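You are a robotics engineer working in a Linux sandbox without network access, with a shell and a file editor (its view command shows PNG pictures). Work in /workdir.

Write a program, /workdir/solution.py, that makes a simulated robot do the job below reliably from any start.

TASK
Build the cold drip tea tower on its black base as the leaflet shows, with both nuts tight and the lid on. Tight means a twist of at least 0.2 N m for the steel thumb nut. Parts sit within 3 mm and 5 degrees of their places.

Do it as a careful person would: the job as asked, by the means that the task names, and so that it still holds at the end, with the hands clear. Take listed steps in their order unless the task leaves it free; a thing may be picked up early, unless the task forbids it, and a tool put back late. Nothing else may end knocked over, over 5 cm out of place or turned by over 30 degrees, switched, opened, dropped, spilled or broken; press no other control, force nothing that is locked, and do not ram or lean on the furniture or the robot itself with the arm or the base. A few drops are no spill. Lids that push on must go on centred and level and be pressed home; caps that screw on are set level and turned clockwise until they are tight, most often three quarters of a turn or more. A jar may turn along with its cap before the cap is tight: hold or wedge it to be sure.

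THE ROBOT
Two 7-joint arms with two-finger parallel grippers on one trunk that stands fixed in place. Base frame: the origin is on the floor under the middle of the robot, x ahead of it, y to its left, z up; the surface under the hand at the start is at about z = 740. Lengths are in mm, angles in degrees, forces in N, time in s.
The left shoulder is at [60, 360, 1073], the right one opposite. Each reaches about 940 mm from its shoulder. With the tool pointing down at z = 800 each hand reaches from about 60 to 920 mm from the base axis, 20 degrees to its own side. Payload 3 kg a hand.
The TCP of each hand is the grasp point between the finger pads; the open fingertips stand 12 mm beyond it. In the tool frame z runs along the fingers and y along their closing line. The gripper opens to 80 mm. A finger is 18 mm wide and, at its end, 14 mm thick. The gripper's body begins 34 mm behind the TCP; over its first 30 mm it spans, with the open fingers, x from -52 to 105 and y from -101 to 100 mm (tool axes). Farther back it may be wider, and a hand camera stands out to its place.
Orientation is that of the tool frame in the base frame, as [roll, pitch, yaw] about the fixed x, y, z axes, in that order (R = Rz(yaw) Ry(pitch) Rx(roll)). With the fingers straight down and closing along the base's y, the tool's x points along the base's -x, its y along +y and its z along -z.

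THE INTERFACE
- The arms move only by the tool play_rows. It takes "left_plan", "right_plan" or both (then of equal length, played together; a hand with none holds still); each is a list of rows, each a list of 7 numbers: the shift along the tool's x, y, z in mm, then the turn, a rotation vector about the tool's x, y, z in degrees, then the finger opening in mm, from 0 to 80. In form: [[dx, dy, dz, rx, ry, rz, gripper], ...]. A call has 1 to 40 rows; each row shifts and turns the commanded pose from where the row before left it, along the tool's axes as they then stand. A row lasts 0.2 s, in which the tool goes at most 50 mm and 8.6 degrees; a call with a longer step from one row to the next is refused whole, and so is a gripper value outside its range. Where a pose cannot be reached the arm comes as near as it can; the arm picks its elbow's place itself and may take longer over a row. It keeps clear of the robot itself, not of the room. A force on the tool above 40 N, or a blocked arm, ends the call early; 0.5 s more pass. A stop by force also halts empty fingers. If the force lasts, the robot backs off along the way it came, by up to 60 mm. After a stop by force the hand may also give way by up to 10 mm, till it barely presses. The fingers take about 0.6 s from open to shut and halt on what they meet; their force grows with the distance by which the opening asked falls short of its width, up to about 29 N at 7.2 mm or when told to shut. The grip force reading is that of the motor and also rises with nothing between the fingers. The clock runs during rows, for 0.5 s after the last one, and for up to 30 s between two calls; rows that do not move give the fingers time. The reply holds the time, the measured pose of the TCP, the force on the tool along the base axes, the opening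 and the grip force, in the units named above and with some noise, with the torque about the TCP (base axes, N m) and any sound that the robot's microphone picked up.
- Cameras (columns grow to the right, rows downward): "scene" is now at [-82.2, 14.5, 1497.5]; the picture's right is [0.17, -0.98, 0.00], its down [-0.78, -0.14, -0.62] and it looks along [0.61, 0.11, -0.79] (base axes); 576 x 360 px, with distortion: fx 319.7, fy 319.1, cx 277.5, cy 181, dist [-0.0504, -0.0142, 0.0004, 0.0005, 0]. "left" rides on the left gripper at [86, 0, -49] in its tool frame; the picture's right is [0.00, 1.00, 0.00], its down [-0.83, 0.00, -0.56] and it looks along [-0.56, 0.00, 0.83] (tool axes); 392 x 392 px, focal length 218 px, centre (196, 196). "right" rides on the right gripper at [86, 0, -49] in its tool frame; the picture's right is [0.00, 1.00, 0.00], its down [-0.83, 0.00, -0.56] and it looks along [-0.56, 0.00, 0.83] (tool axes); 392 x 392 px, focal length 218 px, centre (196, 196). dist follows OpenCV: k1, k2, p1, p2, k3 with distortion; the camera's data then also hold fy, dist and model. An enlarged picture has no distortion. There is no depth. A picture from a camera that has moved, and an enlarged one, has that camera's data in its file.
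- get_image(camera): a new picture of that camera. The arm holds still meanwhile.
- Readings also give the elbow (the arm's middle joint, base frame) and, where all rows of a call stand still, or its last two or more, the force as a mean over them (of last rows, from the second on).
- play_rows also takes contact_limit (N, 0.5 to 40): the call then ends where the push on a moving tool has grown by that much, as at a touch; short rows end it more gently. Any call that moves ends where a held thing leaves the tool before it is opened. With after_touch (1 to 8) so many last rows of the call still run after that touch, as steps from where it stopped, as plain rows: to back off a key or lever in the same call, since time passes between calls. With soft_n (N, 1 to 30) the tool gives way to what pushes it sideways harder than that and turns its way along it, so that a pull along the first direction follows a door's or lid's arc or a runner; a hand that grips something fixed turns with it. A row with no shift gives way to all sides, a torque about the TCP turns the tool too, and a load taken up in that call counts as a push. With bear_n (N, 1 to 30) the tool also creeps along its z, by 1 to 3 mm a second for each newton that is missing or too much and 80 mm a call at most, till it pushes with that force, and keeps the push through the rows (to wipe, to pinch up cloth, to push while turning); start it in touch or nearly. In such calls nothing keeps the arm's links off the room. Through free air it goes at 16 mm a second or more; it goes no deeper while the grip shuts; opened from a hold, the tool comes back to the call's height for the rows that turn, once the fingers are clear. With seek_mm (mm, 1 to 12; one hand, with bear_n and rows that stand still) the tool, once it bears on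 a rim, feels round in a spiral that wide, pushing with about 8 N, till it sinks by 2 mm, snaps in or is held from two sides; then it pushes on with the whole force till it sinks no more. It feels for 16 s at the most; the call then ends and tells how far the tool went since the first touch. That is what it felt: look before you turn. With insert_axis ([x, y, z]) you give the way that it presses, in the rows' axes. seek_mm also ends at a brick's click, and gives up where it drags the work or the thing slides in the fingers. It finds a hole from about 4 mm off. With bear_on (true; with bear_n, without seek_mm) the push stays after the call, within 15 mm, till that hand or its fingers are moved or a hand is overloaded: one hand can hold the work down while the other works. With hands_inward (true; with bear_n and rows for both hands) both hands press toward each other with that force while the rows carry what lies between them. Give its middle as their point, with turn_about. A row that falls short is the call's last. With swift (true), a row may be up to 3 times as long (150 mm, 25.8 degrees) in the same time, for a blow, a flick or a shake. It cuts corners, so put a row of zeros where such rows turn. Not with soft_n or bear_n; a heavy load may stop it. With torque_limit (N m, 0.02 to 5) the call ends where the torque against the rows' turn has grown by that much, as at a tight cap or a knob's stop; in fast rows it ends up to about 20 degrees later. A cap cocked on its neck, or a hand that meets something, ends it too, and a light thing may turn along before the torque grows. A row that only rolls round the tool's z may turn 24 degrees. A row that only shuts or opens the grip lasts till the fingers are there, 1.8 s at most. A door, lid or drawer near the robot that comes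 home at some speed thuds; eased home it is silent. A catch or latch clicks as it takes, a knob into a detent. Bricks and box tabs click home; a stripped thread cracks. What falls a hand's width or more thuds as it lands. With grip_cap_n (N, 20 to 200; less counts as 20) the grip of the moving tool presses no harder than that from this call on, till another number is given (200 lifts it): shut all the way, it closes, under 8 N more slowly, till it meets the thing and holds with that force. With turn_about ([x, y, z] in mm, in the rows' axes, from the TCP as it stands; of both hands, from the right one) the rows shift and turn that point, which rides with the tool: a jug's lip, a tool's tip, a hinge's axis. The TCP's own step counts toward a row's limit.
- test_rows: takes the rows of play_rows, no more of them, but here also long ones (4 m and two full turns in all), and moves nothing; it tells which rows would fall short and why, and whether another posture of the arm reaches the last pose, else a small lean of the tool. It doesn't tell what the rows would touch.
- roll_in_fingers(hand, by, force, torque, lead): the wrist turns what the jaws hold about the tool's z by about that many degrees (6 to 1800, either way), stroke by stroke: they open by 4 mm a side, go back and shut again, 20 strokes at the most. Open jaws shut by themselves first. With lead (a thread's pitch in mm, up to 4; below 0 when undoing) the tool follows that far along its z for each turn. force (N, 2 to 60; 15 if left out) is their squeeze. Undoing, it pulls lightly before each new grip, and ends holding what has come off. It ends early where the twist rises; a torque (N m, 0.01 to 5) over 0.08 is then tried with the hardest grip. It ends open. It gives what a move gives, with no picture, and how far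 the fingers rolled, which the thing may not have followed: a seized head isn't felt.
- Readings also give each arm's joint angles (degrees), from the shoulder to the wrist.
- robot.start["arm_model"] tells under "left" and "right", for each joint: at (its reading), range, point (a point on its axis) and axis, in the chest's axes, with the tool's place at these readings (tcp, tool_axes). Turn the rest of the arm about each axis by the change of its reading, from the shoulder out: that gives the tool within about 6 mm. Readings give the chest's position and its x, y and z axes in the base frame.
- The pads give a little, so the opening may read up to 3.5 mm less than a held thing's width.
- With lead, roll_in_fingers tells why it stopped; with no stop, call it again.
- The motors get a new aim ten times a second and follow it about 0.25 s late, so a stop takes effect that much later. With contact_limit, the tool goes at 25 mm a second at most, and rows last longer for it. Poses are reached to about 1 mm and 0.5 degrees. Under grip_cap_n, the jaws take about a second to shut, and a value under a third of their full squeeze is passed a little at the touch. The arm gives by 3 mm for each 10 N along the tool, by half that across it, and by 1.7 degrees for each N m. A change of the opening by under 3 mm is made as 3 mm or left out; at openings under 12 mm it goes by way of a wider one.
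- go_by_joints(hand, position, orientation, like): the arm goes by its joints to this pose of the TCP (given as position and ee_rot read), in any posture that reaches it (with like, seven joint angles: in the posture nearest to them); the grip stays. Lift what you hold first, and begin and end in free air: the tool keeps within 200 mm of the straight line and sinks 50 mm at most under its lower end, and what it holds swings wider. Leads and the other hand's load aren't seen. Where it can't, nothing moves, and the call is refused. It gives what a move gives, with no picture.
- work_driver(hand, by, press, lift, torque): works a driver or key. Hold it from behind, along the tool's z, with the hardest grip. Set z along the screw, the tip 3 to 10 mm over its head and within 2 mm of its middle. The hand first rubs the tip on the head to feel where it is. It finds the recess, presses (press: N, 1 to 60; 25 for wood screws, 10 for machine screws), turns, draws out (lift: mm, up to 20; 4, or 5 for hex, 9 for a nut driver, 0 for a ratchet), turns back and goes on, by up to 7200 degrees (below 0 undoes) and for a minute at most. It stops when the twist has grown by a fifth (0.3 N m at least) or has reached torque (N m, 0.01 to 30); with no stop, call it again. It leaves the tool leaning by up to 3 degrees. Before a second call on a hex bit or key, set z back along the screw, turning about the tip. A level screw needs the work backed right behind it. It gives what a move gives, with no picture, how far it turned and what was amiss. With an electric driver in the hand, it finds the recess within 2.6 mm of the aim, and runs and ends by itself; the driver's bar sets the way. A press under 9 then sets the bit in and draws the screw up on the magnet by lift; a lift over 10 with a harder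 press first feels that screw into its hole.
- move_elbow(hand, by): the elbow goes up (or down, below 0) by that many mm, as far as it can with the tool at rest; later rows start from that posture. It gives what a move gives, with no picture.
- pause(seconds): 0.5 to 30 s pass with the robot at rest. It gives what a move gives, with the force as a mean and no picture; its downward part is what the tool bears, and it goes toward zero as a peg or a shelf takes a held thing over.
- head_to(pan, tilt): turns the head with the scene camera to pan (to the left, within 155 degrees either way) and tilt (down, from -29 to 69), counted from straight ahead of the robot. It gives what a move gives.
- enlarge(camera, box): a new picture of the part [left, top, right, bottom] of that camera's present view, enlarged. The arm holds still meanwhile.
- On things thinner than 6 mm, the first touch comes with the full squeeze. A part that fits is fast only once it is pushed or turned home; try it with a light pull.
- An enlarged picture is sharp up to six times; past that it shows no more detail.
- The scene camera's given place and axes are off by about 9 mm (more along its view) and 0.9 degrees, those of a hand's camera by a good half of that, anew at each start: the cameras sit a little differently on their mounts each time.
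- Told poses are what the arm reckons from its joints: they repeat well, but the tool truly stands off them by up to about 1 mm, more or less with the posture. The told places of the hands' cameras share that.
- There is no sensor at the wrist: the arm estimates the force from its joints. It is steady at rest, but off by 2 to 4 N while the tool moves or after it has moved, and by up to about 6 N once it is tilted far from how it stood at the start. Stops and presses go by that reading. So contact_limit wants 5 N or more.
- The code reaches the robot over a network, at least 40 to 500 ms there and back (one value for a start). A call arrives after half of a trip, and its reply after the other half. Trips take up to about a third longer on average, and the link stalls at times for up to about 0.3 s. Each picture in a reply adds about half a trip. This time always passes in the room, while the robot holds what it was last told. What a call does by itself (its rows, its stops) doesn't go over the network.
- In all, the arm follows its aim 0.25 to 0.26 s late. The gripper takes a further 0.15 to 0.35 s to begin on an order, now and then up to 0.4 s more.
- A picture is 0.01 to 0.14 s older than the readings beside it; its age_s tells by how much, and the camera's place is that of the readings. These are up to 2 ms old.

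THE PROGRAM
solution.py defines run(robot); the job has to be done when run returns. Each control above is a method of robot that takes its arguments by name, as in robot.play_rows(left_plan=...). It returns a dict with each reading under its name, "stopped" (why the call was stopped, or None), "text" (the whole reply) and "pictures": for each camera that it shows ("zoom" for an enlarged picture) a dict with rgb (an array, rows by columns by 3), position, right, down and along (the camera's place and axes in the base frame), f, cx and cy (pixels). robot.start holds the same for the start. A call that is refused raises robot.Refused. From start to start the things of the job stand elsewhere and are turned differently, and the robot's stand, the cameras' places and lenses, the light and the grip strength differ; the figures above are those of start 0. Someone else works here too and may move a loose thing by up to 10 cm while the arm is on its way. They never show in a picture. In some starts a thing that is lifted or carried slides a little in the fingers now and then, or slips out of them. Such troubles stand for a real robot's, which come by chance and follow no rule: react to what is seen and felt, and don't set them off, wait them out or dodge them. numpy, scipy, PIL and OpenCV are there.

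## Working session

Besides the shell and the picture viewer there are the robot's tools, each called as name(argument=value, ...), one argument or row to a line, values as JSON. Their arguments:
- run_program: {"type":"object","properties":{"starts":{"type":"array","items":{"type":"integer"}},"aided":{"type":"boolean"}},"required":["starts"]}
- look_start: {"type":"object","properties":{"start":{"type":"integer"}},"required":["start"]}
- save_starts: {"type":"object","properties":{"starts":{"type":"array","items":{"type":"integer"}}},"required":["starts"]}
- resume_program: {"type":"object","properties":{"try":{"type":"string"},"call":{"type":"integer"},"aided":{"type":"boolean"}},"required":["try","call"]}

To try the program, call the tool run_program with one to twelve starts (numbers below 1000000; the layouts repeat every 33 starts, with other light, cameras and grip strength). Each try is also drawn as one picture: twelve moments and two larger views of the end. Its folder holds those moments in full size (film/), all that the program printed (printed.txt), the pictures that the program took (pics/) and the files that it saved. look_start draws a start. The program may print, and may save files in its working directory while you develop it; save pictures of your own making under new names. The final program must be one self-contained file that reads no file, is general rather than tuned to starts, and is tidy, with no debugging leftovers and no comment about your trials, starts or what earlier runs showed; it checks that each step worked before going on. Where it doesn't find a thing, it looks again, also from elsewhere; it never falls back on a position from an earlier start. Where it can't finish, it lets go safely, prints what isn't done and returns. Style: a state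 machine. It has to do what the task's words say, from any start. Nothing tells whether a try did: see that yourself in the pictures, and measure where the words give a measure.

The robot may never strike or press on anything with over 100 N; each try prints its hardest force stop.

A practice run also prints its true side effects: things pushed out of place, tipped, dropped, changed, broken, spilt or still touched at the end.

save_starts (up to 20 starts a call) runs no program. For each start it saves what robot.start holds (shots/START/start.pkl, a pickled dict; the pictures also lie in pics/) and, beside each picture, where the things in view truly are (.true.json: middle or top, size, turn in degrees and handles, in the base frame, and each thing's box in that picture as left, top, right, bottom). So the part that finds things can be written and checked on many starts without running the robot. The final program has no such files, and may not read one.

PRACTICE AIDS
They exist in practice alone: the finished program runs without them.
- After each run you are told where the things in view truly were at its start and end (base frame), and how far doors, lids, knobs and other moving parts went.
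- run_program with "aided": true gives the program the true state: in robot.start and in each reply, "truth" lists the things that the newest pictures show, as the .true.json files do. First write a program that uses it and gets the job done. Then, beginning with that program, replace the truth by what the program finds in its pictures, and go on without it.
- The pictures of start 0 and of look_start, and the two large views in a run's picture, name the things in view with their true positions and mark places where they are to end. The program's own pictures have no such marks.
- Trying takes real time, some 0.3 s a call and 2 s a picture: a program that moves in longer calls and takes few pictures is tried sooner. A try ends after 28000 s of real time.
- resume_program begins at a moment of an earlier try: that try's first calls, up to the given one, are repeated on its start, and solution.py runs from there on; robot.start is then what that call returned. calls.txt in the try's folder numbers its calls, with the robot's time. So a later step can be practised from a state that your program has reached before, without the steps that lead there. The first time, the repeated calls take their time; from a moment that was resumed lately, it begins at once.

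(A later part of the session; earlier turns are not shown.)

```bash
cd /workdir && ls -la . src dev && cat src/a_geometry.py
```

```text
.:
total 84
drwxr-xr-x  9 agent agent  4096 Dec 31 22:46 .
drwxr-xr-x 22 root  root   4096 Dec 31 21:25 ..
drwxr-xr-x  2 agent agent  4096 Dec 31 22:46 dev
drwxr-xr-x  2 agent agent  4096 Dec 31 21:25 pics
drwxr-xr-x  8 agent agent  4096 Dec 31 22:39 runs
drwxr-xr-x 35 agent agent  4096 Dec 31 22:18 shots
-rw-r--r--  1 agent agent  5469 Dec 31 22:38 solution.py
drwxr-xr-x  2 agent agent  4096 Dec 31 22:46 src
drwxr-xr-x  3 agent agent  4096 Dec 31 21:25 start0
-rw-r--r--  1 agent agent 33091 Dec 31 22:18 truth_all.txt
drwxr-xr-x  2 agent agent  4096 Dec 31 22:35 v

dev:
total 60
drwxr-xr-x 2 agent agent 4096 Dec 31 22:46 .
drwxr-xr-x 9 agent agent 4096 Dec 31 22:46 ..
-rw-r--r-- 1 agent agent 6437 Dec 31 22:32 ba.py
-rw-r--r-- 1 agent agent 2060 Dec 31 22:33 ba2.py
-rw-r--r-- 1 agent agent 2093 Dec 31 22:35 ba3.py
-rw-r--r-- 1 agent agent 2595 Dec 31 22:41 col.py
-rw-r--r-- 1 agent agent 1776 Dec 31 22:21 e1.py
-rw-r--r-- 1 agent agent  826 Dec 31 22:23 e2.py
-rw-r--r-- 1 agent agent 1428 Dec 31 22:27 e3.py
-rw-r--r-- 1 agent agent 2468 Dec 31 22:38 e4.py
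-rw-r--r-- 1 agent agent 3001 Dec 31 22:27 h.py
-rw-r--r-- 1 agent agent  553 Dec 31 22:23 mont.py
-rw-r--r-- 1 agent agent 1092 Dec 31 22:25 rect.py
-rw-r--r-- 1 agent agent  835 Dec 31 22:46 t1.py

src:
total 48
drwxr-xr-x 2 agent agent  4096 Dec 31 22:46 .
drwxr-xr-x 9 agent agent  4096 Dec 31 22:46 ..
-rw-r--r-- 1 agent agent  2705 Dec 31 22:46 a_geometry.py
-rw-r--r-- 1 agent agent 12307 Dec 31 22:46 b_shapes.py
-rw-r--r-- 1 agent agent 19342 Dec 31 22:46 c_vision.py
## Measured geometry (mm, z from part foot; table z=740 in all starts)
base: plate 180x120x24; ring ro34 ri29 top z=32(31.5); posts at +-64: r9 to z104, r7 to z196, r4 to 224 (thread 210-222, tip flat r3)
dark shelf 164x58x14 centre hole r19, post holes r8; pale: centre r16, post holes r4.75; nut 12-gon R13 z4..16, collar r8, hole r4.25
blue: spigot r15 z0..~22, body r29/26 to 92; green: spigot r18 z0..~23, body r26/23 to 76; flask r28 to z46, cone to r18 at 60, neck to 66 (inner 15)
sieve disc r22 z0..4, stem r3, knob r7 z40..58 (top flat r5); lid plug r25 z0..7, disc r29.5 z7..11, knob r9 to 32 (flat r7)
Hand cam mount error up to 10mm/1deg -> self-calibrate on base (dev/ba.py prototype; residual ~0.2mm). Picture's told pose differs from tool reading*nominal mount by a
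 per-hand const base-frame offset (~1mm, 0.15deg); tool reading is the truer one. enlarge: cx continuous coords (pixel centre +0.5). get_image/enlarge return no readings.
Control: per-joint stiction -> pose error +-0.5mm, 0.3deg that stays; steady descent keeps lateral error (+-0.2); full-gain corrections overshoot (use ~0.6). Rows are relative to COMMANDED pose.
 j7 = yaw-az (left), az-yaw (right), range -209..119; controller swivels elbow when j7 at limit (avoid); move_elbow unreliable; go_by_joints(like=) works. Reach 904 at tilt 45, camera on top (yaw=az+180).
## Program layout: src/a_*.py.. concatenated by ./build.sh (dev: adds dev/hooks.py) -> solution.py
"""Builds the cold drip tea tower in the order of its leaflet.

The job is a state machine (class Builder).  Parts are found by colour, measured by fitting
their outlines to the hand cameras' pictures, and moved along paths that are checked against a
model of both the arm and the things on the table.  Lengths are in mm, angles in degrees.
"""
import functools
import itertools
from collections import Counter, namedtuple

import cv2
import numpy as np
from scipy.spatial.transform import Rotation

TABLE = 740.0
UP = np.array([0.0, 0.0, 1.0])


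class Trouble(Exception):
    """A step did not work as it should."""


# ---------------------------------------------------------------------------------------------
# Poses: 4 x 4 matrices
# ---------------------------------------------------------------------------------------------

def rotation(vector):
    return Rotation.from_rotvec(vector, degrees=True).as_matrix()


def rotation_vector(matrix):
    return Rotation.from_matrix(matrix).as_rotvec(degrees=True)


def pose_of(position, axes):
    pose = np.eye(4)
    pose[:3, :3], pose[:3, 3] = axes, position
    return pose


def frame(position=(0, 0, 0), yaw=0.0, pitch=0.0, roll=0.0):
    return pose_of(position, Rotation.from_euler("xyz", [roll, pitch, yaw], degrees=True).as_matrix())


def inverse(pose):
    return pose_of(-pose[:3, :3].T @ pose[:3, 3], pose[:3, :3].T)


def apply(pose, points):
    return np.asarray(points) @ pose[:3, :3].T + pose[:3, 3]


def shifted(pose, offset):
    return pose_of(pose[:3, 3] + offset, pose[:3, :3])


def motion(six):
    """The pose made of a shift (the first three numbers) and a rotation vector."""
    return pose_of(six[:3], rotation(six[3:]))


def length(vectors):
    return np.linalg.norm(vectors, axis=-1)


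def unit(vectors):
    return vectors / np.maximum(length(vectors), 1e-9)[..., None]


def bearing(vector):
    return float(np.degrees(np.arctan2(vector[1], vector[0])))


def wrapped(angle, period=360.0):
    return (angle + period / 2) % period - period / 2


def lean(pose):
    """The angle between a pose's z axis and the vertical."""
    return float(np.degrees(np.arccos(np.clip(pose[2, 2], -1, 1))))


def upright(pose):
    return frame(pose[:3, 3], bearing(pose[:3, 0]))


def span(reach, step):
    count = int(reach / step)
    return np.arange(-count, count + 1) * step


def grid(*axes):
    return np.stack(np.meshgrid(*axes, indexing="ij"), -1).reshape(-1, len(axes)).astype(float)


POINTING_DOWN = frame(pitch=180)


def tool_pose(position, yaw, tilt=0.0):
    """Fingers down, with the camera looking towards yaw; tilt leans the fingers that way."""
    return frame(position, yaw, -tilt) @ POINTING_DOWN
```

```bash
cd /workdir && cat src/b_shapes.py
```

```text
# ---------------------------------------------------------------------------------------------
# Shapes: what the things look like and how much room they take
# ---------------------------------------------------------------------------------------------

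def circle(x, radius, z, spacing):
    """Points and tangents of a level circle around (x, 0, z)."""
    count = max(12, int(2 * np.pi * radius / spacing))
    angle = (np.arange(count) + 0.5) * 2 * np.pi / count
    radial = np.stack([np.cos(angle), np.sin(angle), 0 * angle], 1)
    return radial * radius + [x, 0, z], np.cross(UP, radial)


def segment(start, end, spacing):
    start, end = np.array(start, float), np.array(end, float)
    count = max(2, int(length(end - start) / spacing))
    share = (np.arange(count)[:, None] + 0.5) / count
    return start + share * (end - start), np.tile(unit(end - start), (count, 1))


def disc(outer, z, inner=0.0, x=0.0):
    points = grid(span(outer, 1.5), span(outer, 1.5), [z])
    radius = length(points[:, :2])
    return points[(radius >= inner) & (radius <= outer)] + [x, 0, 0]


def oblong(half_x, half_y, z, rim=None, hole=0.0):
    points = grid(span(half_x, 2.0), span(half_y, 2.0), [z])
    keep = length(points[:, :2]) >= hole
    if rim:
        keep &= (abs(points[:, 0]) > half_x - rim) | (abs(points[:, 1]) > half_y - rim)
    return points[keep]


class Shape:
    """Upright cylinders and boxes, the edges that they show, and patches of colour."""

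    def __init__(self, symmetry=None, spacing=2.0):
        self.symmetry = symmetry    # the turn about z that leaves it alike; None if it is round
        self.spacing = spacing
        self.edges, self.walls, self.cylinders, self.boxes, self.patches = [], [], [], [], []

    def rim(self, radius, z, x=0.0):
        self.edges.append(circle(x, radius, z, self.spacing))
        return self

    def polygon(self, corners):
        for start, end in zip(corners, np.roll(corners, 1, axis=0)):
            self.edges.append(segment(start, end, self.spacing))
        return self

    def turned(self, profile, x=0.0):
        """Adds a body of revolution, given as (radius, z) from the foot up."""
        for radius, z in profile:
            self.rim(radius, z, x)
        for (r0, z0), (r1, z1) in zip(profile, profile[1:]):
            if z1 > z0:
                self.walls.append((x, r0, z0, r1, z1))
                steps = int(abs(r1 - r0) / 2.5) + 1
                radii, levels = np.linspace(r0, r1, steps + 1), np.linspace(z0, z1, steps + 1)
                self.cylinders += [(x, min(radii[i:i + 2]), levels[i], levels[i + 1]) for i in range(steps)]
        return self

    def cylinder(self, radius, low, high):
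        self.cylinders.append((0.0, radius, low, high))
        return self

    def box(self, low, high, edges=False):
        self.boxes.append((np.minimum(low, high).astype(float), np.maximum(low, high).astype(float)))
        if edges:
            for z in (low[2], high[2]):
                self.polygon([(low[0], low[1], z), (high[0], low[1], z), (high[0], high[1], z),
                              (low[0], high[1], z)])
        return self

    def patch(self, colour, points, weight):
        """Says that these points have a colour or, with a weight below 0, that they lack it."""
        self.patches.append((colour, points, weight))
        return self

    def hides(self, eye, points, margin=-0.1):
        """Which of the points lie behind the shape as seen from the eye."""
        ray = eye - points
        ray[abs(ray) < 1e-6] = 1e-6
        hidden = np.zeros(len(points), bool)
        for low, high in self.boxes:
            a, b = (low - margin - points) / ray, (high + margin - points) / ray
            hidden |= np.maximum(np.minimum(a, b).max(1), 0) < np.minimum(np.maximum(a, b).min(1), 1)
        for x, radius, low, high in self.cylinders:
            a, b = (low - margin - points[:, 2]) / ray[:, 2], (high + margin - points[:, 2]) / ray[:, 2]
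            first, last = np.maximum(np.minimum(a, b), 0), np.minimum(np.maximum(a, b), 1)
            offset = points[:, :2] - [x, 0]
            nearest = np.clip(-(offset * ray[:, :2]).sum(1) / (ray[:, :2] ** 2).sum(1), first, last)
            hidden |= (first < last) & (length(offset + nearest[:, None] * ray[:, :2]) < radius + margin)
        return hidden

    def outline(self, eye):
        """Points and tangents of the edges and flanks that the eye sees."""
        curves = list(self.edges)
        for x, r0, z0, r1, z1 in self.walls:
            offset = eye[:2] - [x, 0]
            cosine = (r0 + (r1 - r0) * (eye[2] - z0) / (z1 - z0)) / max(length(offset), 1e-6)
            if abs(cosine) < 1 and z1 - z0 > 3:
                for angle in np.radians(bearing(offset)) + np.array([1, -1]) * np.arccos(cosine):
                    c, s = np.cos(angle), np.sin(angle)
                    curves.append(segment((x + r0 * c, r0 * s, z0), (x + r1 * c, r1 * s, z1), self.spacing))
        points, tangents = (np.vstack(part) for part in zip(*curves))
        seen = ~self.hides(eye, points)
        return points[seen], tangents[seen]

    def distance(self, points):
        """How far the points are from the shape; below 0 inside it."""
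        best = np.full(points.shape[:-1], np.inf)
        for low, high in self.boxes:
            gap = np.maximum(low - points, points - high)
            best = np.minimum(best, length(np.maximum(gap, 0)) + np.minimum(gap.max(-1), 0))
        for x, radius, low, high in self.cylinders:
            side = np.hypot(points[..., 0] - x, points[..., 1]) - radius
            end = np.maximum(low - points[..., 2], points[..., 2] - high)
            best = np.minimum(best, np.hypot(np.maximum(side, 0), np.maximum(end, 0))
                              + np.minimum(np.maximum(side, end), 0))
        return best

    def hulls(self):
        """The corner points of each solid."""
        return ([grid(*zip(low, high)) for low, high in self.boxes]
                + [np.vstack([circle(x, radius, z, 12.0)[0] for z in (low, high)])
                   for x, radius, low, high in self.cylinders])

    def corners(self):
        return np.vstack(self.hulls)

    def cloud(self):
        """Small spheres (x, y, z, radius) that stand for the shape as an obstacle."""
        spheres = []
        for low, high in self.boxes:
            axes = [np.linspace(a, b, int((b - a) / 22) + 2) for a, b in zip(low, high)]
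            spheres.append(grid(axes[0], axes[1], [high[2]], [0]))
        for x, radius, low, high in self.cylinders:
            if radius < 10:
                spheres.append(grid([x], [0], np.arange(high - radius / 2, low - radius, -radius), [radius]))
            else:
                for z in np.arange(high, low, -20):
                    rim = circle(x, radius, z, 10.0)[0]
                    spheres.append(np.column_stack([rim, np.zeros(len(rim))]))
        return np.vstack(spheres)


POST_X = 64.0
PLATE_TOP, RING_TOP, LOWER_SHOULDER, UPPER_SHOULDER, POST_TOP = 24.0, 31.5, 104.0, 196.0, 224.0
SHELF_THICKNESS = 14.0
GREEN_SPIGOT, GREEN_FLOOR, GREEN_HEIGHT = 22.0, 26.0, 76.0
BLUE_SPIGOT, BLUE_HEIGHT = 22.0, 92.0
LID_PLUG = 7.0


def base_shape(plate_edges):
    shape = Shape(180, 2.5).box((-90, -60, 0), (90, 60, PLATE_TOP), plate_edges)
    shape.rim(34, RING_TOP).rim(29, RING_TOP)
    for x in (-POST_X, POST_X):
        shape.turned([(9, PLATE_TOP), (9, LOWER_SHOULDER), (7, LOWER_SHOULDER), (7, UPPER_SHOULDER),
                      (4, UPPER_SHOULDER), (4, POST_TOP - 1.5), (3, POST_TOP)], x)
    around = oblong(112, 82, 12, rim=10)
    return (shape.patch("black", oblong(84, 54, PLATE_TOP, hole=38), 0.6)
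            .patch("brass", disc(33, RING_TOP, 30), 0.4).patch("black", around, -0.5))


def shelf_shape(colour, middle_hole, post_hole):
    top = SHELF_THICKNESS
    shape = Shape(180, 2.5).box((-82, -29, 0), (82, 29, top), edges=True).rim(middle_hole, top)
    shape.rim(post_hole, top, -POST_X).rim(post_hole, top, POST_X)
    return (shape.patch(colour, oblong(79, 26, top, hole=middle_hole + 3), 1.0)
            .patch(colour, disc(middle_hole - 6, top), -0.25)
            .patch(colour, oblong(98, 45, top, rim=8), -0.7))


def glass_shape(colour, radius, spigot_radius, spigot, height):
    shape = Shape().turned([(spigot_radius, 0), (spigot_radius, spigot), (radius, spigot), (radius, height)])
    return (shape.rim(radius - 3, height).patch(colour, disc(radius - 1, spigot), 0.5)
            .patch(colour, disc(radius - 1, height), 0.5)
            .patch(colour, disc(radius + 26, 50, radius + 16), -0.4))


def flask_shape():
    shape = Shape().turned([(28, 0), (28, 46), (18, 60), (18, 66)]).rim(15, 66)
    return (shape.patch("amber", disc(26, 2), 0.4).patch("amber", disc(26, 44), 0.4)
            .patch("amber", disc(17, 66), 0.2).patch("amber", disc(54, 30, 44), -0.5))


def sieve_shape():
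    shape = Shape(spacing=1.5).turned([(22, 0), (22, 4), (3, 4), (3, 40), (7, 40), (7, 56), (5, 58)])
    return (shape.patch("steel", disc(21, 4), 0.8).patch("steel", disc(5, 58), 0.2)
            .patch("table", disc(36, 4, 27), 0.5))


def nut_shape():
    shape = Shape(30, 1.0).turned([(8, 0), (8, 4)]).cylinder(12.5, 4, 16).rim(4.25, 16)
    angle = np.radians(np.arange(0, 360, 30))
    for z in (4, 16):
        shape.polygon(np.stack([13 * np.cos(angle), 13 * np.sin(angle), 0 * angle + z], 1))
    return (shape.patch("steel", disc(12, 16, 6), 0.7).patch("hole", disc(3, 16), 0.4)
            .patch("table", disc(28, 10, 20), 0.4))


def lid_shape():
    shape = Shape(spacing=1.5).turned([(25, 0), (25, LID_PLUG), (29.5, LID_PLUG), (29.5, 11)])
    shape.turned([(9, 14), (9, 29), (7, 32)]).cylinder(15, 11, 13)
    return (shape.patch("walnut", disc(27, 11), 1.0).patch("walnut", disc(46, 11, 36), -1.0)
            .patch("table", disc(46, 11, 36), 0.3))


def leaflet_shape():
    """A board that leans back from its front edge, and the stand behind it."""
    def across(z, xs):
        return grid(xs, -96 + z * 134 / 265 + span(6, 3.0), [z])

    shape = Shape(360, 12.0).polygon([(-210, -96, 0), (210, -96, 0), (210, 38, 265), (-210, 38, 265)])
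    for z in np.arange(1, 13) * 265 / 12:
        front = -96 + z * 134 / 265
        shape.box((-210, front - 3, z - 20), (210, front + (60 if z < 200 else 3), z))
    for z in (20, 95, 170, 245):
        shape.patch("paper", across(z, span(204, 3.0)), 0.25)
        shape.patch("paper", across(z, np.r_[-240:-222:3, 222:240:3]), -0.1)
    return (shape.patch("table", across(0, span(204, 3.0)) - [0, 20, 0], 0.3)
            .patch("paper", across(295, span(204, 3.0)), -0.3))


ROUGH_BASE = base_shape(plate_edges=True)
SHAPES = {
    "base": base_shape(plate_edges=False),
    "leaflet": leaflet_shape(),
    "flask": flask_shape(),
    "dark shelf": shelf_shape("walnut", 19, 8),
    "green glass": glass_shape("green", 26, 18, GREEN_SPIGOT, GREEN_HEIGHT),
    "sieve": sieve_shape(),
    "pale shelf": shelf_shape("pale", 16, 4.75),
    "first nut": nut_shape(),
    "second nut": nut_shape(),
    "blue glass": glass_shape("blue", 29, 15, BLUE_SPIGOT, BLUE_HEIGHT),
    "lid": lid_shape(),
}

PALM = (Shape().box((-20, -103, -112), (20, 103, -34)).cylinder(32, -112, -90).cylinder(45, -170, -112)
        .box((-52, -17, -110), (-28, 17, -46))      # the box opposite the camera
        .box((73, -14, -88), (110, 14, -50))        # the camera
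        .box((25, -6, -100), (80, 6, -74))          # its bracket
        .box((-28, 0, -160), (28, 92, -112)))       # the handle on the wrist


@functools.lru_cache(maxsize=None)
def finger_shape(opening):
    shape = Shape()
    for side in (-1, 1):
        for half_x, inner, outer, back, front in ((9, 0, 14.5, -6, 12), (10, 6, 21, -15, -6),
                                                  (10.5, 11, 27, -34, -15)):
            shape.box((-half_x, side * (opening / 2 + inner), back), (half_x, side * (opening / 2 + outer), front))
    return shape


Body = namedtuple("Body", "shape pose")


def cloud_of(bodies):
    clouds = [np.column_stack([apply(body.pose, body.shape.cloud[:, :3]), body.shape.cloud[:, 3]])
              for body in bodies]
    return np.vstack(clouds + [np.zeros((0, 4))])
```

```bash
cd /workdir && cat src/c_vision.py
```

```text
# ---------------------------------------------------------------------------------------------
# Pictures
# ---------------------------------------------------------------------------------------------

# A colour is a stretch in (log red/green, log blue/green) counted from the table's own colour,
# with a tolerance, and a range of log brightness counted from the table's.
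COLOURS = {
    "table": ((0.0, 0.0), (0.01, -0.01), 0.035, (-0.9, 0.4)),
    "amber": ((0.56, -0.45), (0.80, -1.30), 0.12, (-1.6, 0.4)),
    "green": ((-0.28, -0.33), (-0.45, -0.50), 0.12, (-1.4, 0.3)),
    "blue": ((-0.12, 0.25), (-0.34, 0.42), 0.09, (-1.2, 0.4)),
    "walnut": ((0.20, 0.01), (0.50, -0.28), 0.08, (-1.3, 0.1)),
    "pale": ((0.14, -0.17), (0.23, -0.38), 0.055, (-0.35, 0.8)),
    "brass": ((0.08, -0.15), (0.35, -1.10), 0.11, (-1.3, 1.0)),
    "steel": ((0.075, 0.04), (0.0, 0.18), 0.035, (-0.5, 1.2)),
    "paper": ((0.075, 0.03), (0.11, 0.02), 0.04, (-0.5, 0.8)),
    "black": ((0.05, 0.10), (0.12, 0.03), 0.06, (-2.5, -0.45)),
}
TABLE_TINT = (0.01, -0.19)

Marks = namedtuple("Marks", "points planes noise")


def sample(image, pixels):
    """The image at pixel coordinates (whose whole numbers are pixel corners); 0 outside it."""
    flat = (pixels.reshape(-1, 2) - 0.5).astype(np.float32)
    padded = np.zeros((len(flat) // 256 + 1, 256, 2), np.float32)
    padded.reshape(-1, 2)[:len(flat)] = flat
    values = cv2.remap(image, padded, None, cv2.INTER_LINEAR, borderMode=cv2.BORDER_CONSTANT)
    return values.reshape(-1, *image.shape[2:])[:len(flat)].reshape(*pixels.shape[:-1], *image.shape[2:])


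class Camera:
    """A camera's calibration: how its true pose and colours differ from the told ones."""

    def __init__(self):
        self.mount = np.eye(4)      # the true pose in the frame of the told one
        self.offsets = []           # of the told pose from the one that the tool's readings give
        self.tints = [TABLE_TINT]

    def nominal_pose(self, told):
        if not self.offsets:
            return told
        offset = np.median(self.offsets, axis=0)
        return pose_of(told[:3, 3] - offset[:3], rotation(-offset[3:]) @ told[:3, :3])


class View:
    """One picture, with its geometry, its colours and its edges."""

    def __init__(self, picture, camera):
        self.rgb, self.camera = picture["rgb"], camera
        axes = np.array([picture["right"], picture["down"], picture["along"]], float).T
        self.told = pose_of(picture["position"], Rotation.from_matrix(axes).as_matrix())
        self.focal = np.array([picture["f"], picture.get("fy", picture["f"])])
        self.centre = np.array([picture["cx"], picture["cy"]])
        self.radial = picture.get("dist", (0, 0))[:2]
        self.size = np.array(self.rgb.shape[1::-1])
        self.riders = []            # bodies that ride with the camera, in its nominal frame
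        self.cache = {}
        self.place()

    def place(self):
        self.nominal = self.camera.nominal_pose(self.told)
        self.pose = self.nominal @ self.camera.mount
        self.eye = self.pose[:3, 3]

    def blockers(self, bodies):
        return [Body(body.shape, self.nominal @ body.pose) for body in self.riders] + list(bodies)

    def project(self, points):
        local = (points - self.eye) @ self.pose[:3, :3]
        flat = local[..., :2] / np.maximum(local[..., 2:], 1.0)
        if any(self.radial):
            square = np.minimum((flat ** 2).sum(-1, keepdims=True), 2.0)
            flat = flat * (1 + self.radial[0] * square + self.radial[1] * square ** 2)
        return np.clip(self.centre + self.focal * flat, -2e4, 2e4)

    def contains(self, pixels, border=0.0):
        return ((pixels > border) & (pixels < self.size - border)).all(-1)

    def grain(self, points):
        """The width of a pixel at these points."""
        return (points - self.eye) @ self.pose[:3, 2] / self.focal[0]

    def tones(self):
        """Tint and brightness of each pixel, counted from those of the table."""
        logs = np.log(cv2.GaussianBlur(self.rgb.astype(np.float32), (0, 0), 0.8) + 4)
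        tones = np.dstack([logs[..., 0] - logs[..., 1], logs[..., 2] - logs[..., 1], logs.mean(2)])
        pixels = tones[::3, ::3].reshape(-1, 3)
        pixels = pixels[pixels[:, 2] > 4.2]
        known = self.camera.tints[1:]
        tint = np.median(known or self.camera.tints, axis=0)
        if len(known) < 3:
            near = pixels[length(pixels[:, :2] - tint) < 0.11]
            greenest = near[near[:, 0] <= np.percentile(near[:, 0], 30)] if len(near) > 50 else near
            tint = np.median(greenest[:, :2], axis=0) if len(greenest) else tint
        for _ in range(4):
            table = pixels[length(pixels[:, :2] - tint) < 0.03]
            if len(table) < 0.08 * self.size.prod() / 9:
                return tones - np.float32([*np.median(known or self.camera.tints, axis=0), 4.8])
            tint = table[:, :2].mean(0)
        self.camera.tints.append(tint)
        return tones - np.float32([*tint, np.median(table[:, 2])])

    def colour(self, name):
        """For each pixel, from 0 to 1, how well it has that colour."""
        if name not in self.cache:
            light = self.tones[..., 2]
            if name == "hole":
                self.cache[name] = np.clip((cv2.dilate(light, np.ones((9, 9))) - light - 0.3) / 0.6, 0, 1)
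            else:
                start, end, tolerance, (darkest, brightest) = COLOURS[name]
                tint, along = self.tones[..., :2] - start, np.subtract(end, start)
                share = np.clip(tint @ along / (along @ along), 0, 1)
                miss = length(tint - share[..., None] * along) / tolerance
                miss += np.maximum(0, np.maximum(darkest - light, light - brightest)) / 0.15
                self.cache[name] = np.exp(-miss ** 3 / 2).astype(np.float32)
        return self.cache[name]

    def slopes(self, blur):
        """The three channels' gradients along the picture's x and y."""
        smooth = cv2.GaussianBlur(self.rgb.astype(np.float32), (0, 0), blur)
        return [cv2.Sobel(smooth, cv2.CV_32F, dx, 1 - dx, scale=blur / 8) for dx in (1, 0)]

    def directions(self, blur):
        """For each pixel, the edge's direction as a doubled angle, weighted from 0 to 1."""
        gx, gy = self.slopes(max(0.7, blur / 2))
        xx, yy, xy = (gx * gx).sum(2), (gy * gy).sum(2), (gx * gy).sum(2)
        doubled = np.dstack([xx - yy, 2 * xy]) / (xx + yy + 9.0)[..., None]
        return cv2.GaussianBlur(doubled, (0, 0), max(0.5, blur / 2))

    def outline(self, body, others):
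        """The body's edge points that this picture should show, with their normals in it."""
        points, tangents = body.shape.outline(apply(inverse(body.pose), self.eye))
        points, tangents = apply(body.pose, points), tangents @ body.pose[:3, :3].T
        pixels = self.project(points)
        seen = self.contains(pixels, 3)
        for other in self.blockers(others):
            back = inverse(other.pose)
            seen[seen] = ~other.shape.hides(apply(back, self.eye), apply(back, points[seen]), 0.0)
        along = unit(self.project(points[seen] + 0.01 * tangents[seen]) - pixels[seen])
        return points[seen], np.stack([-along[:, 1], along[:, 0]], 1)

    def marks(self, body, others, reach):
        """The picture's edges within reach of the body's outline, and how many were looked for.

        Each mark is a point of the body and the plane through the eye, in the camera's axes,
        in which the picture shows it.
        """
        points, normals = self.outline(body, others)
        if len(points) < 5:
            return Marks(np.zeros((0, 3)), np.zeros((0, 3)), np.zeros(0)), 0
        if "slopes" not in self.cache:
            self.cache["slopes"] = self.slopes(0.9)
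        grain, pixels = self.grain(points), self.project(points)
        width = np.maximum(reach / grain, 1.5)[:, None]
        steps = np.linspace(-1.3, 1.3, 2 * int(min(width.max() * 2, 40)) + 5)
        probes = pixels[:, None] + (width * steps)[..., None] * normals[:, None]
        gx, gy = (sample(image, probes) for image in self.cache["slopes"])
        nx, ny = normals[:, None, :1], normals[:, None, 1:]
        across, along = length(gx * nx + gy * ny), length(gy * nx - gx * ny)
        peak = (across[:, 1:-1] >= across[:, 2:]) & (across[:, 1:-1] > across[:, :-2])
        peak &= (across > 1.5 * along + 1.2)[:, 1:-1]
        merit = peak * np.sqrt(across[:, 1:-1]) * np.exp(-0.5 * steps[1:-1] ** 2)
        rows, best = np.arange(len(points)), merit.argmax(1) + 1
        a, b, c = (across[rows, best + shift] for shift in (-1, 0, 1))
        fine = np.clip(0.5 * (a - c) / np.minimum(a - 2 * b + c, -1e-6), -1, 1)
        found = pixels + normals * width * (steps[best] + fine * (steps[1] - steps[0]))[:, None]
        rays = (found - self.centre) / self.focal
        planes = unit(np.column_stack([normals, -(normals * rays).sum(1)]))
        good = (merit.max(1) > 0) & self.contains(found, 2)
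        noise = np.hypot(0.3 * grain, 0.08) * np.sqrt(1 + 16 / np.maximum(b, 1) ** 2)
        return Marks(apply(inverse(body.pose), points[good]), planes[good], noise[good]), len(points)

    def free_mask(self, others):
        """1 where none of the other bodies covers the picture."""
        mask = np.ones(self.rgb.shape[:2], np.float32)
        for body in self.blockers(others):
            for hull in body.shape.hulls:
                corners = apply(body.pose, hull)
                corners = corners[self.grain(corners) > 0.02]
                if len(corners) > 2:
                    cv2.fillConvexPoly(mask, cv2.convexHull(self.project(corners).astype(np.int32)), 0.0)
        return cv2.erode(mask, np.ones((3, 3)))


# ---------------------------------------------------------------------------------------------
# Measuring a thing by its outline
# ---------------------------------------------------------------------------------------------

Fit = namedtuple("Fit", "pose quality")


def misses(marks, view, pose):
    """How far each mark's point lies off its plane, and how that changes as the body moves."""
    planes = marks.planes @ view.pose[:3, :3].T
    miss = ((apply(pose, marks.points) - view.eye) * planes).sum(1)
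    local = planes @ pose[:3, :3]
    return miss, np.hstack([local, np.radians(np.cross(marks.points, local))])


def trust(marks, miss, reach):
    """The marks' weights: stray ones count little, and neighbours share their errors."""
    scale = np.maximum(reach / 3, 1.5 * marks.noise)
    return 1 / (marks.noise ** 2 * (1 + (miss / scale) ** 2) ** 2 * 4)


def refine(views, body, others, slack, reaches=(2.0, 1.2, 0.7), prior=None):
    """Fits a body's pose to the pictures.

    slack is a 6 x 6 matrix whose columns are the motions, in the body's own axes, by which it
    is likely to be off the prior pose.  The quality is the share of its outline that was seen.
    """
    prior = body.pose if prior is None else prior
    pose = body.pose
    for reach in reaches:
        found = [view.marks(Body(body.shape, pose), others, reach) for view in views]
        for _ in range(4):
            away = inverse(prior) @ pose
            state = np.linalg.pinv(slack) @ np.r_[away[:3, 3], rotation_vector(away[:3, :3])]
            normal, pull = np.eye(6), -state
            for view, (marks, _) in zip(views, found):
                miss, change = misses(marks, view, pose)
                change, weight = change @ slack, trust(marks, miss, reach)
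                normal += change.T @ (change * weight[:, None])
                pull -= change.T @ (miss * weight)
            pose = pose @ motion(slack @ np.linalg.solve(normal, pull))
    hits = sum((abs(misses(marks, view, pose)[0]) < 0.25 + 2 * marks.noise).sum()
               for view, (marks, _) in zip(views, found))
    return Fit(pose, hits / max(30, sum(count for _, count in found)))


def search(views, shape, poses, offsets, others, step):
    """The best match of the outline among all these poses moved by all these offsets."""
    fields = []
    for view in views:
        grain = view.grain(poses[0][:3, 3])
        fields.append(view.directions(min(12.0, 0.7 * step / max(grain, 0.01))))
    best = Fit(poses[0], -1.0)
    for pose in poses:
        total, count = np.zeros(len(offsets)), 0
        for view, field in zip(views, fields):
            points, normals = view.outline(Body(shape, pose), others)
            stride = len(points) // 160 + 1
            points, (nx, ny) = points[::stride], normals[::stride].T
            if len(points):
                seen = sample(field, view.project(points + offsets[:, None]))
                total += seen[..., 0] @ (nx * nx - ny * ny) + seen[..., 1] @ (2 * nx * ny)
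                count += len(points)
        if total.max() / max(count, 20) > best.quality:
            best = Fit(shifted(pose, offsets[total.argmax()]), total.max() / max(count, 20))
    return best


def resting_slack(shape, pose, side=5.0, height=0.4, turn=3.0):
    """The slack of a thing that rests on something level."""
    to_own = np.kron(np.eye(2), pose[:3, :3].T)
    free = shape.symmetry is not None or lean(pose) > 10 and lean(pose) < 170
    return to_own @ np.diag([side, side, height, 0.03, 0.03, turn if free else 0.0])


def measure(views, body, others, reach=6.0, turn=6.0, height=0.4):
    """Looks for a resting body within reach of where it is thought to be, and measures it."""
    shape, pose = body
    if shape.symmetry == 30 and not 10 < lean(pose) < 170:
        yaws = span(15, 5.0)
    else:
        yaws = span(turn, 1.5) if shape.symmetry or 10 < lean(pose) < 170 else [0.0]
    poses = [pose_of(pose[:3, 3], rotation(UP * yaw) @ pose[:3, :3]) for yaw in yaws]
    step = max(1.0, reach / 9)
    rough = search(views, shape, poses, grid(span(reach, step), span(reach, step), [0]), others, step).pose
    return refine(views, Body(shape, rough), others, resting_slack(shape, rough, height=height),
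                  (1.6 * step, 1.1 * step, 0.7))


def colour_match(views, body, others=()):
    """How well the body's own colours show where it is thought to be, from 0 to 1."""
    total, weights = 0.0, 1e-6
    for view in views:
        mask = view.free_mask(others)
        for colour, points, weight in body.shape.patches:
            if weight > 0 and colour not in ("table", "hole"):
                pixels = view.project(apply(body.pose, points))
                free = sample(mask, pixels)
                total += weight * (sample(view.colour(colour), pixels) * free).mean()
                weights += weight * free.mean()
    return total / weights


def calibrate(camera, views, poses):
    """Finds the camera's mount from its pictures of the base, each with its own fitted pose.

    Returns the base's pose and the marks' median miss.
    """
    shape = SHAPES["base"]
    base = frame([*poses[0][:2, 3], TABLE], bearing(poses[0][:3, 0]))
    spread = np.array([8.0, 8.0, 8.0, 0.8, 0.8, 0.8, 50.0, 50.0, 10.0])
    for reach in (6.0, 1.5, 0.8):
        found = [view.marks(Body(shape, pose), [], min(reach, 1.2))[0] for view, pose in zip(views, poses)]
        for _ in range(6):
            state = np.r_[camera.mount[:3, 3], rotation_vector(camera.mount[:3, :3]), 0, 0, 0]
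            normal, pull, all_misses = np.diag(spread ** -2), -state / spread ** 2, []
            for view, marks in zip(views, found):
                miss, change = misses(marks, view, base)
                local = apply(inverse(view.pose) @ base, marks.points)
                own = -np.hstack([marks.planes, np.radians(np.cross(local, marks.planes))])
                # The arm's own error differs a little from view to view; it is solved for and dropped.
                columns = np.hstack([own, change[:, [0, 1, 5]], own * [0.25, 0.25, 0.25, 0.02, 0.02, 0.02]])
                weight = trust(marks, miss, 3 * reach)
                block, side = columns.T @ (columns * weight[:, None]), -columns.T @ (miss * weight)
                gain = block[:9, 9:] @ np.linalg.inv(block[9:, 9:] + np.eye(6))
                normal += block[:9, :9] - gain @ block[9:, :9]
                pull += side[:9] - gain @ side[9:]
                all_misses.append(abs(miss))
            step = np.linalg.solve(normal, pull)
            camera.mount = camera.mount @ motion(step[:6])
            base = base @ frame((step[6], step[7], 0), step[8])
            for view in views:
                view.place()
        poses = [base] * len(views)
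    return base, float(np.median(np.concatenate(all_misses)))


# ---------------------------------------------------------------------------------------------
# Finding things by their colours
# ---------------------------------------------------------------------------------------------

class Chart:
    """The colours that some pictures show at each height over a stretch of the table."""

    def __init__(self, views, others, low=(170, -560), high=(1080, 640), cell=2.0):
        self.views, self.cell, self.low = views, cell, np.array(low, float)
        xs, ys = np.arange(low[0], high[0], cell), np.arange(low[1], high[1], cell)
        self.cells = grid(xs, ys).reshape(len(xs), len(ys), 2)
        self.masks = [view.free_mask(others) for view in views]
        self.layers = {}

    def layer(self, colour, height):
        if (colour, height) not in self.layers:
            points = np.dstack([self.cells, np.full(self.cells.shape[:2], TABLE + height)])
            total = 0.0
            for view, mask in zip(self.views, self.masks):
                total += sample(np.dstack([view.colour(colour) * mask, mask]), view.project(points))
            self.layers[colour, height] = total[..., 0] / np.maximum(total[..., 1], 0.5)
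        return self.layers[colour, height]

    def scores(self, patches):
        score = 0.0
        for colour, points, weight in patches:
            half = int(abs(points[:, :2]).max() / self.cell) + 1
            kernel = np.zeros((2 * half + 1, 2 * half + 1), np.float32)
            np.add.at(kernel, tuple(np.rint(points[:, :2] / self.cell).astype(int).T + half), 1 / len(points))
            layer = self.layer(colour, int(round(points[:, 2].mean() / 2)) * 2)
            score += weight * cv2.filter2D(layer, -1, kernel, borderType=cv2.BORDER_CONSTANT)
        return score / sum(weight for _, _, weight in patches if weight > 0)

    def candidates(self, shape, count, allowed=None):
        """The places where the shape's colours match best, as fits."""
        yaws = np.arange(0, shape.symmetry, 6.0) if (shape.symmetry or 0) > 30 else [0.0]
        scores = np.array([self.scores([(colour, apply(frame(yaw=yaw), points), weight)
                                        for colour, points, weight in shape.patches]) for yaw in yaws])
        best = scores.max(0) if allowed is None else np.where(allowed(self.cells), scores.max(0), -1)
        found = []
        for _ in range(count):
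            index = np.unravel_index(best.argmax(), best.shape)
            if best[index] > 0.15:
                yaw = yaws[scores[(slice(None), *index)].argmax()]
                found.append(Fit(frame([*self.cells[index], TABLE], yaw), float(best[index])))
                best[length(self.cells - self.cells[index]) < 26] = -1
        return found
```

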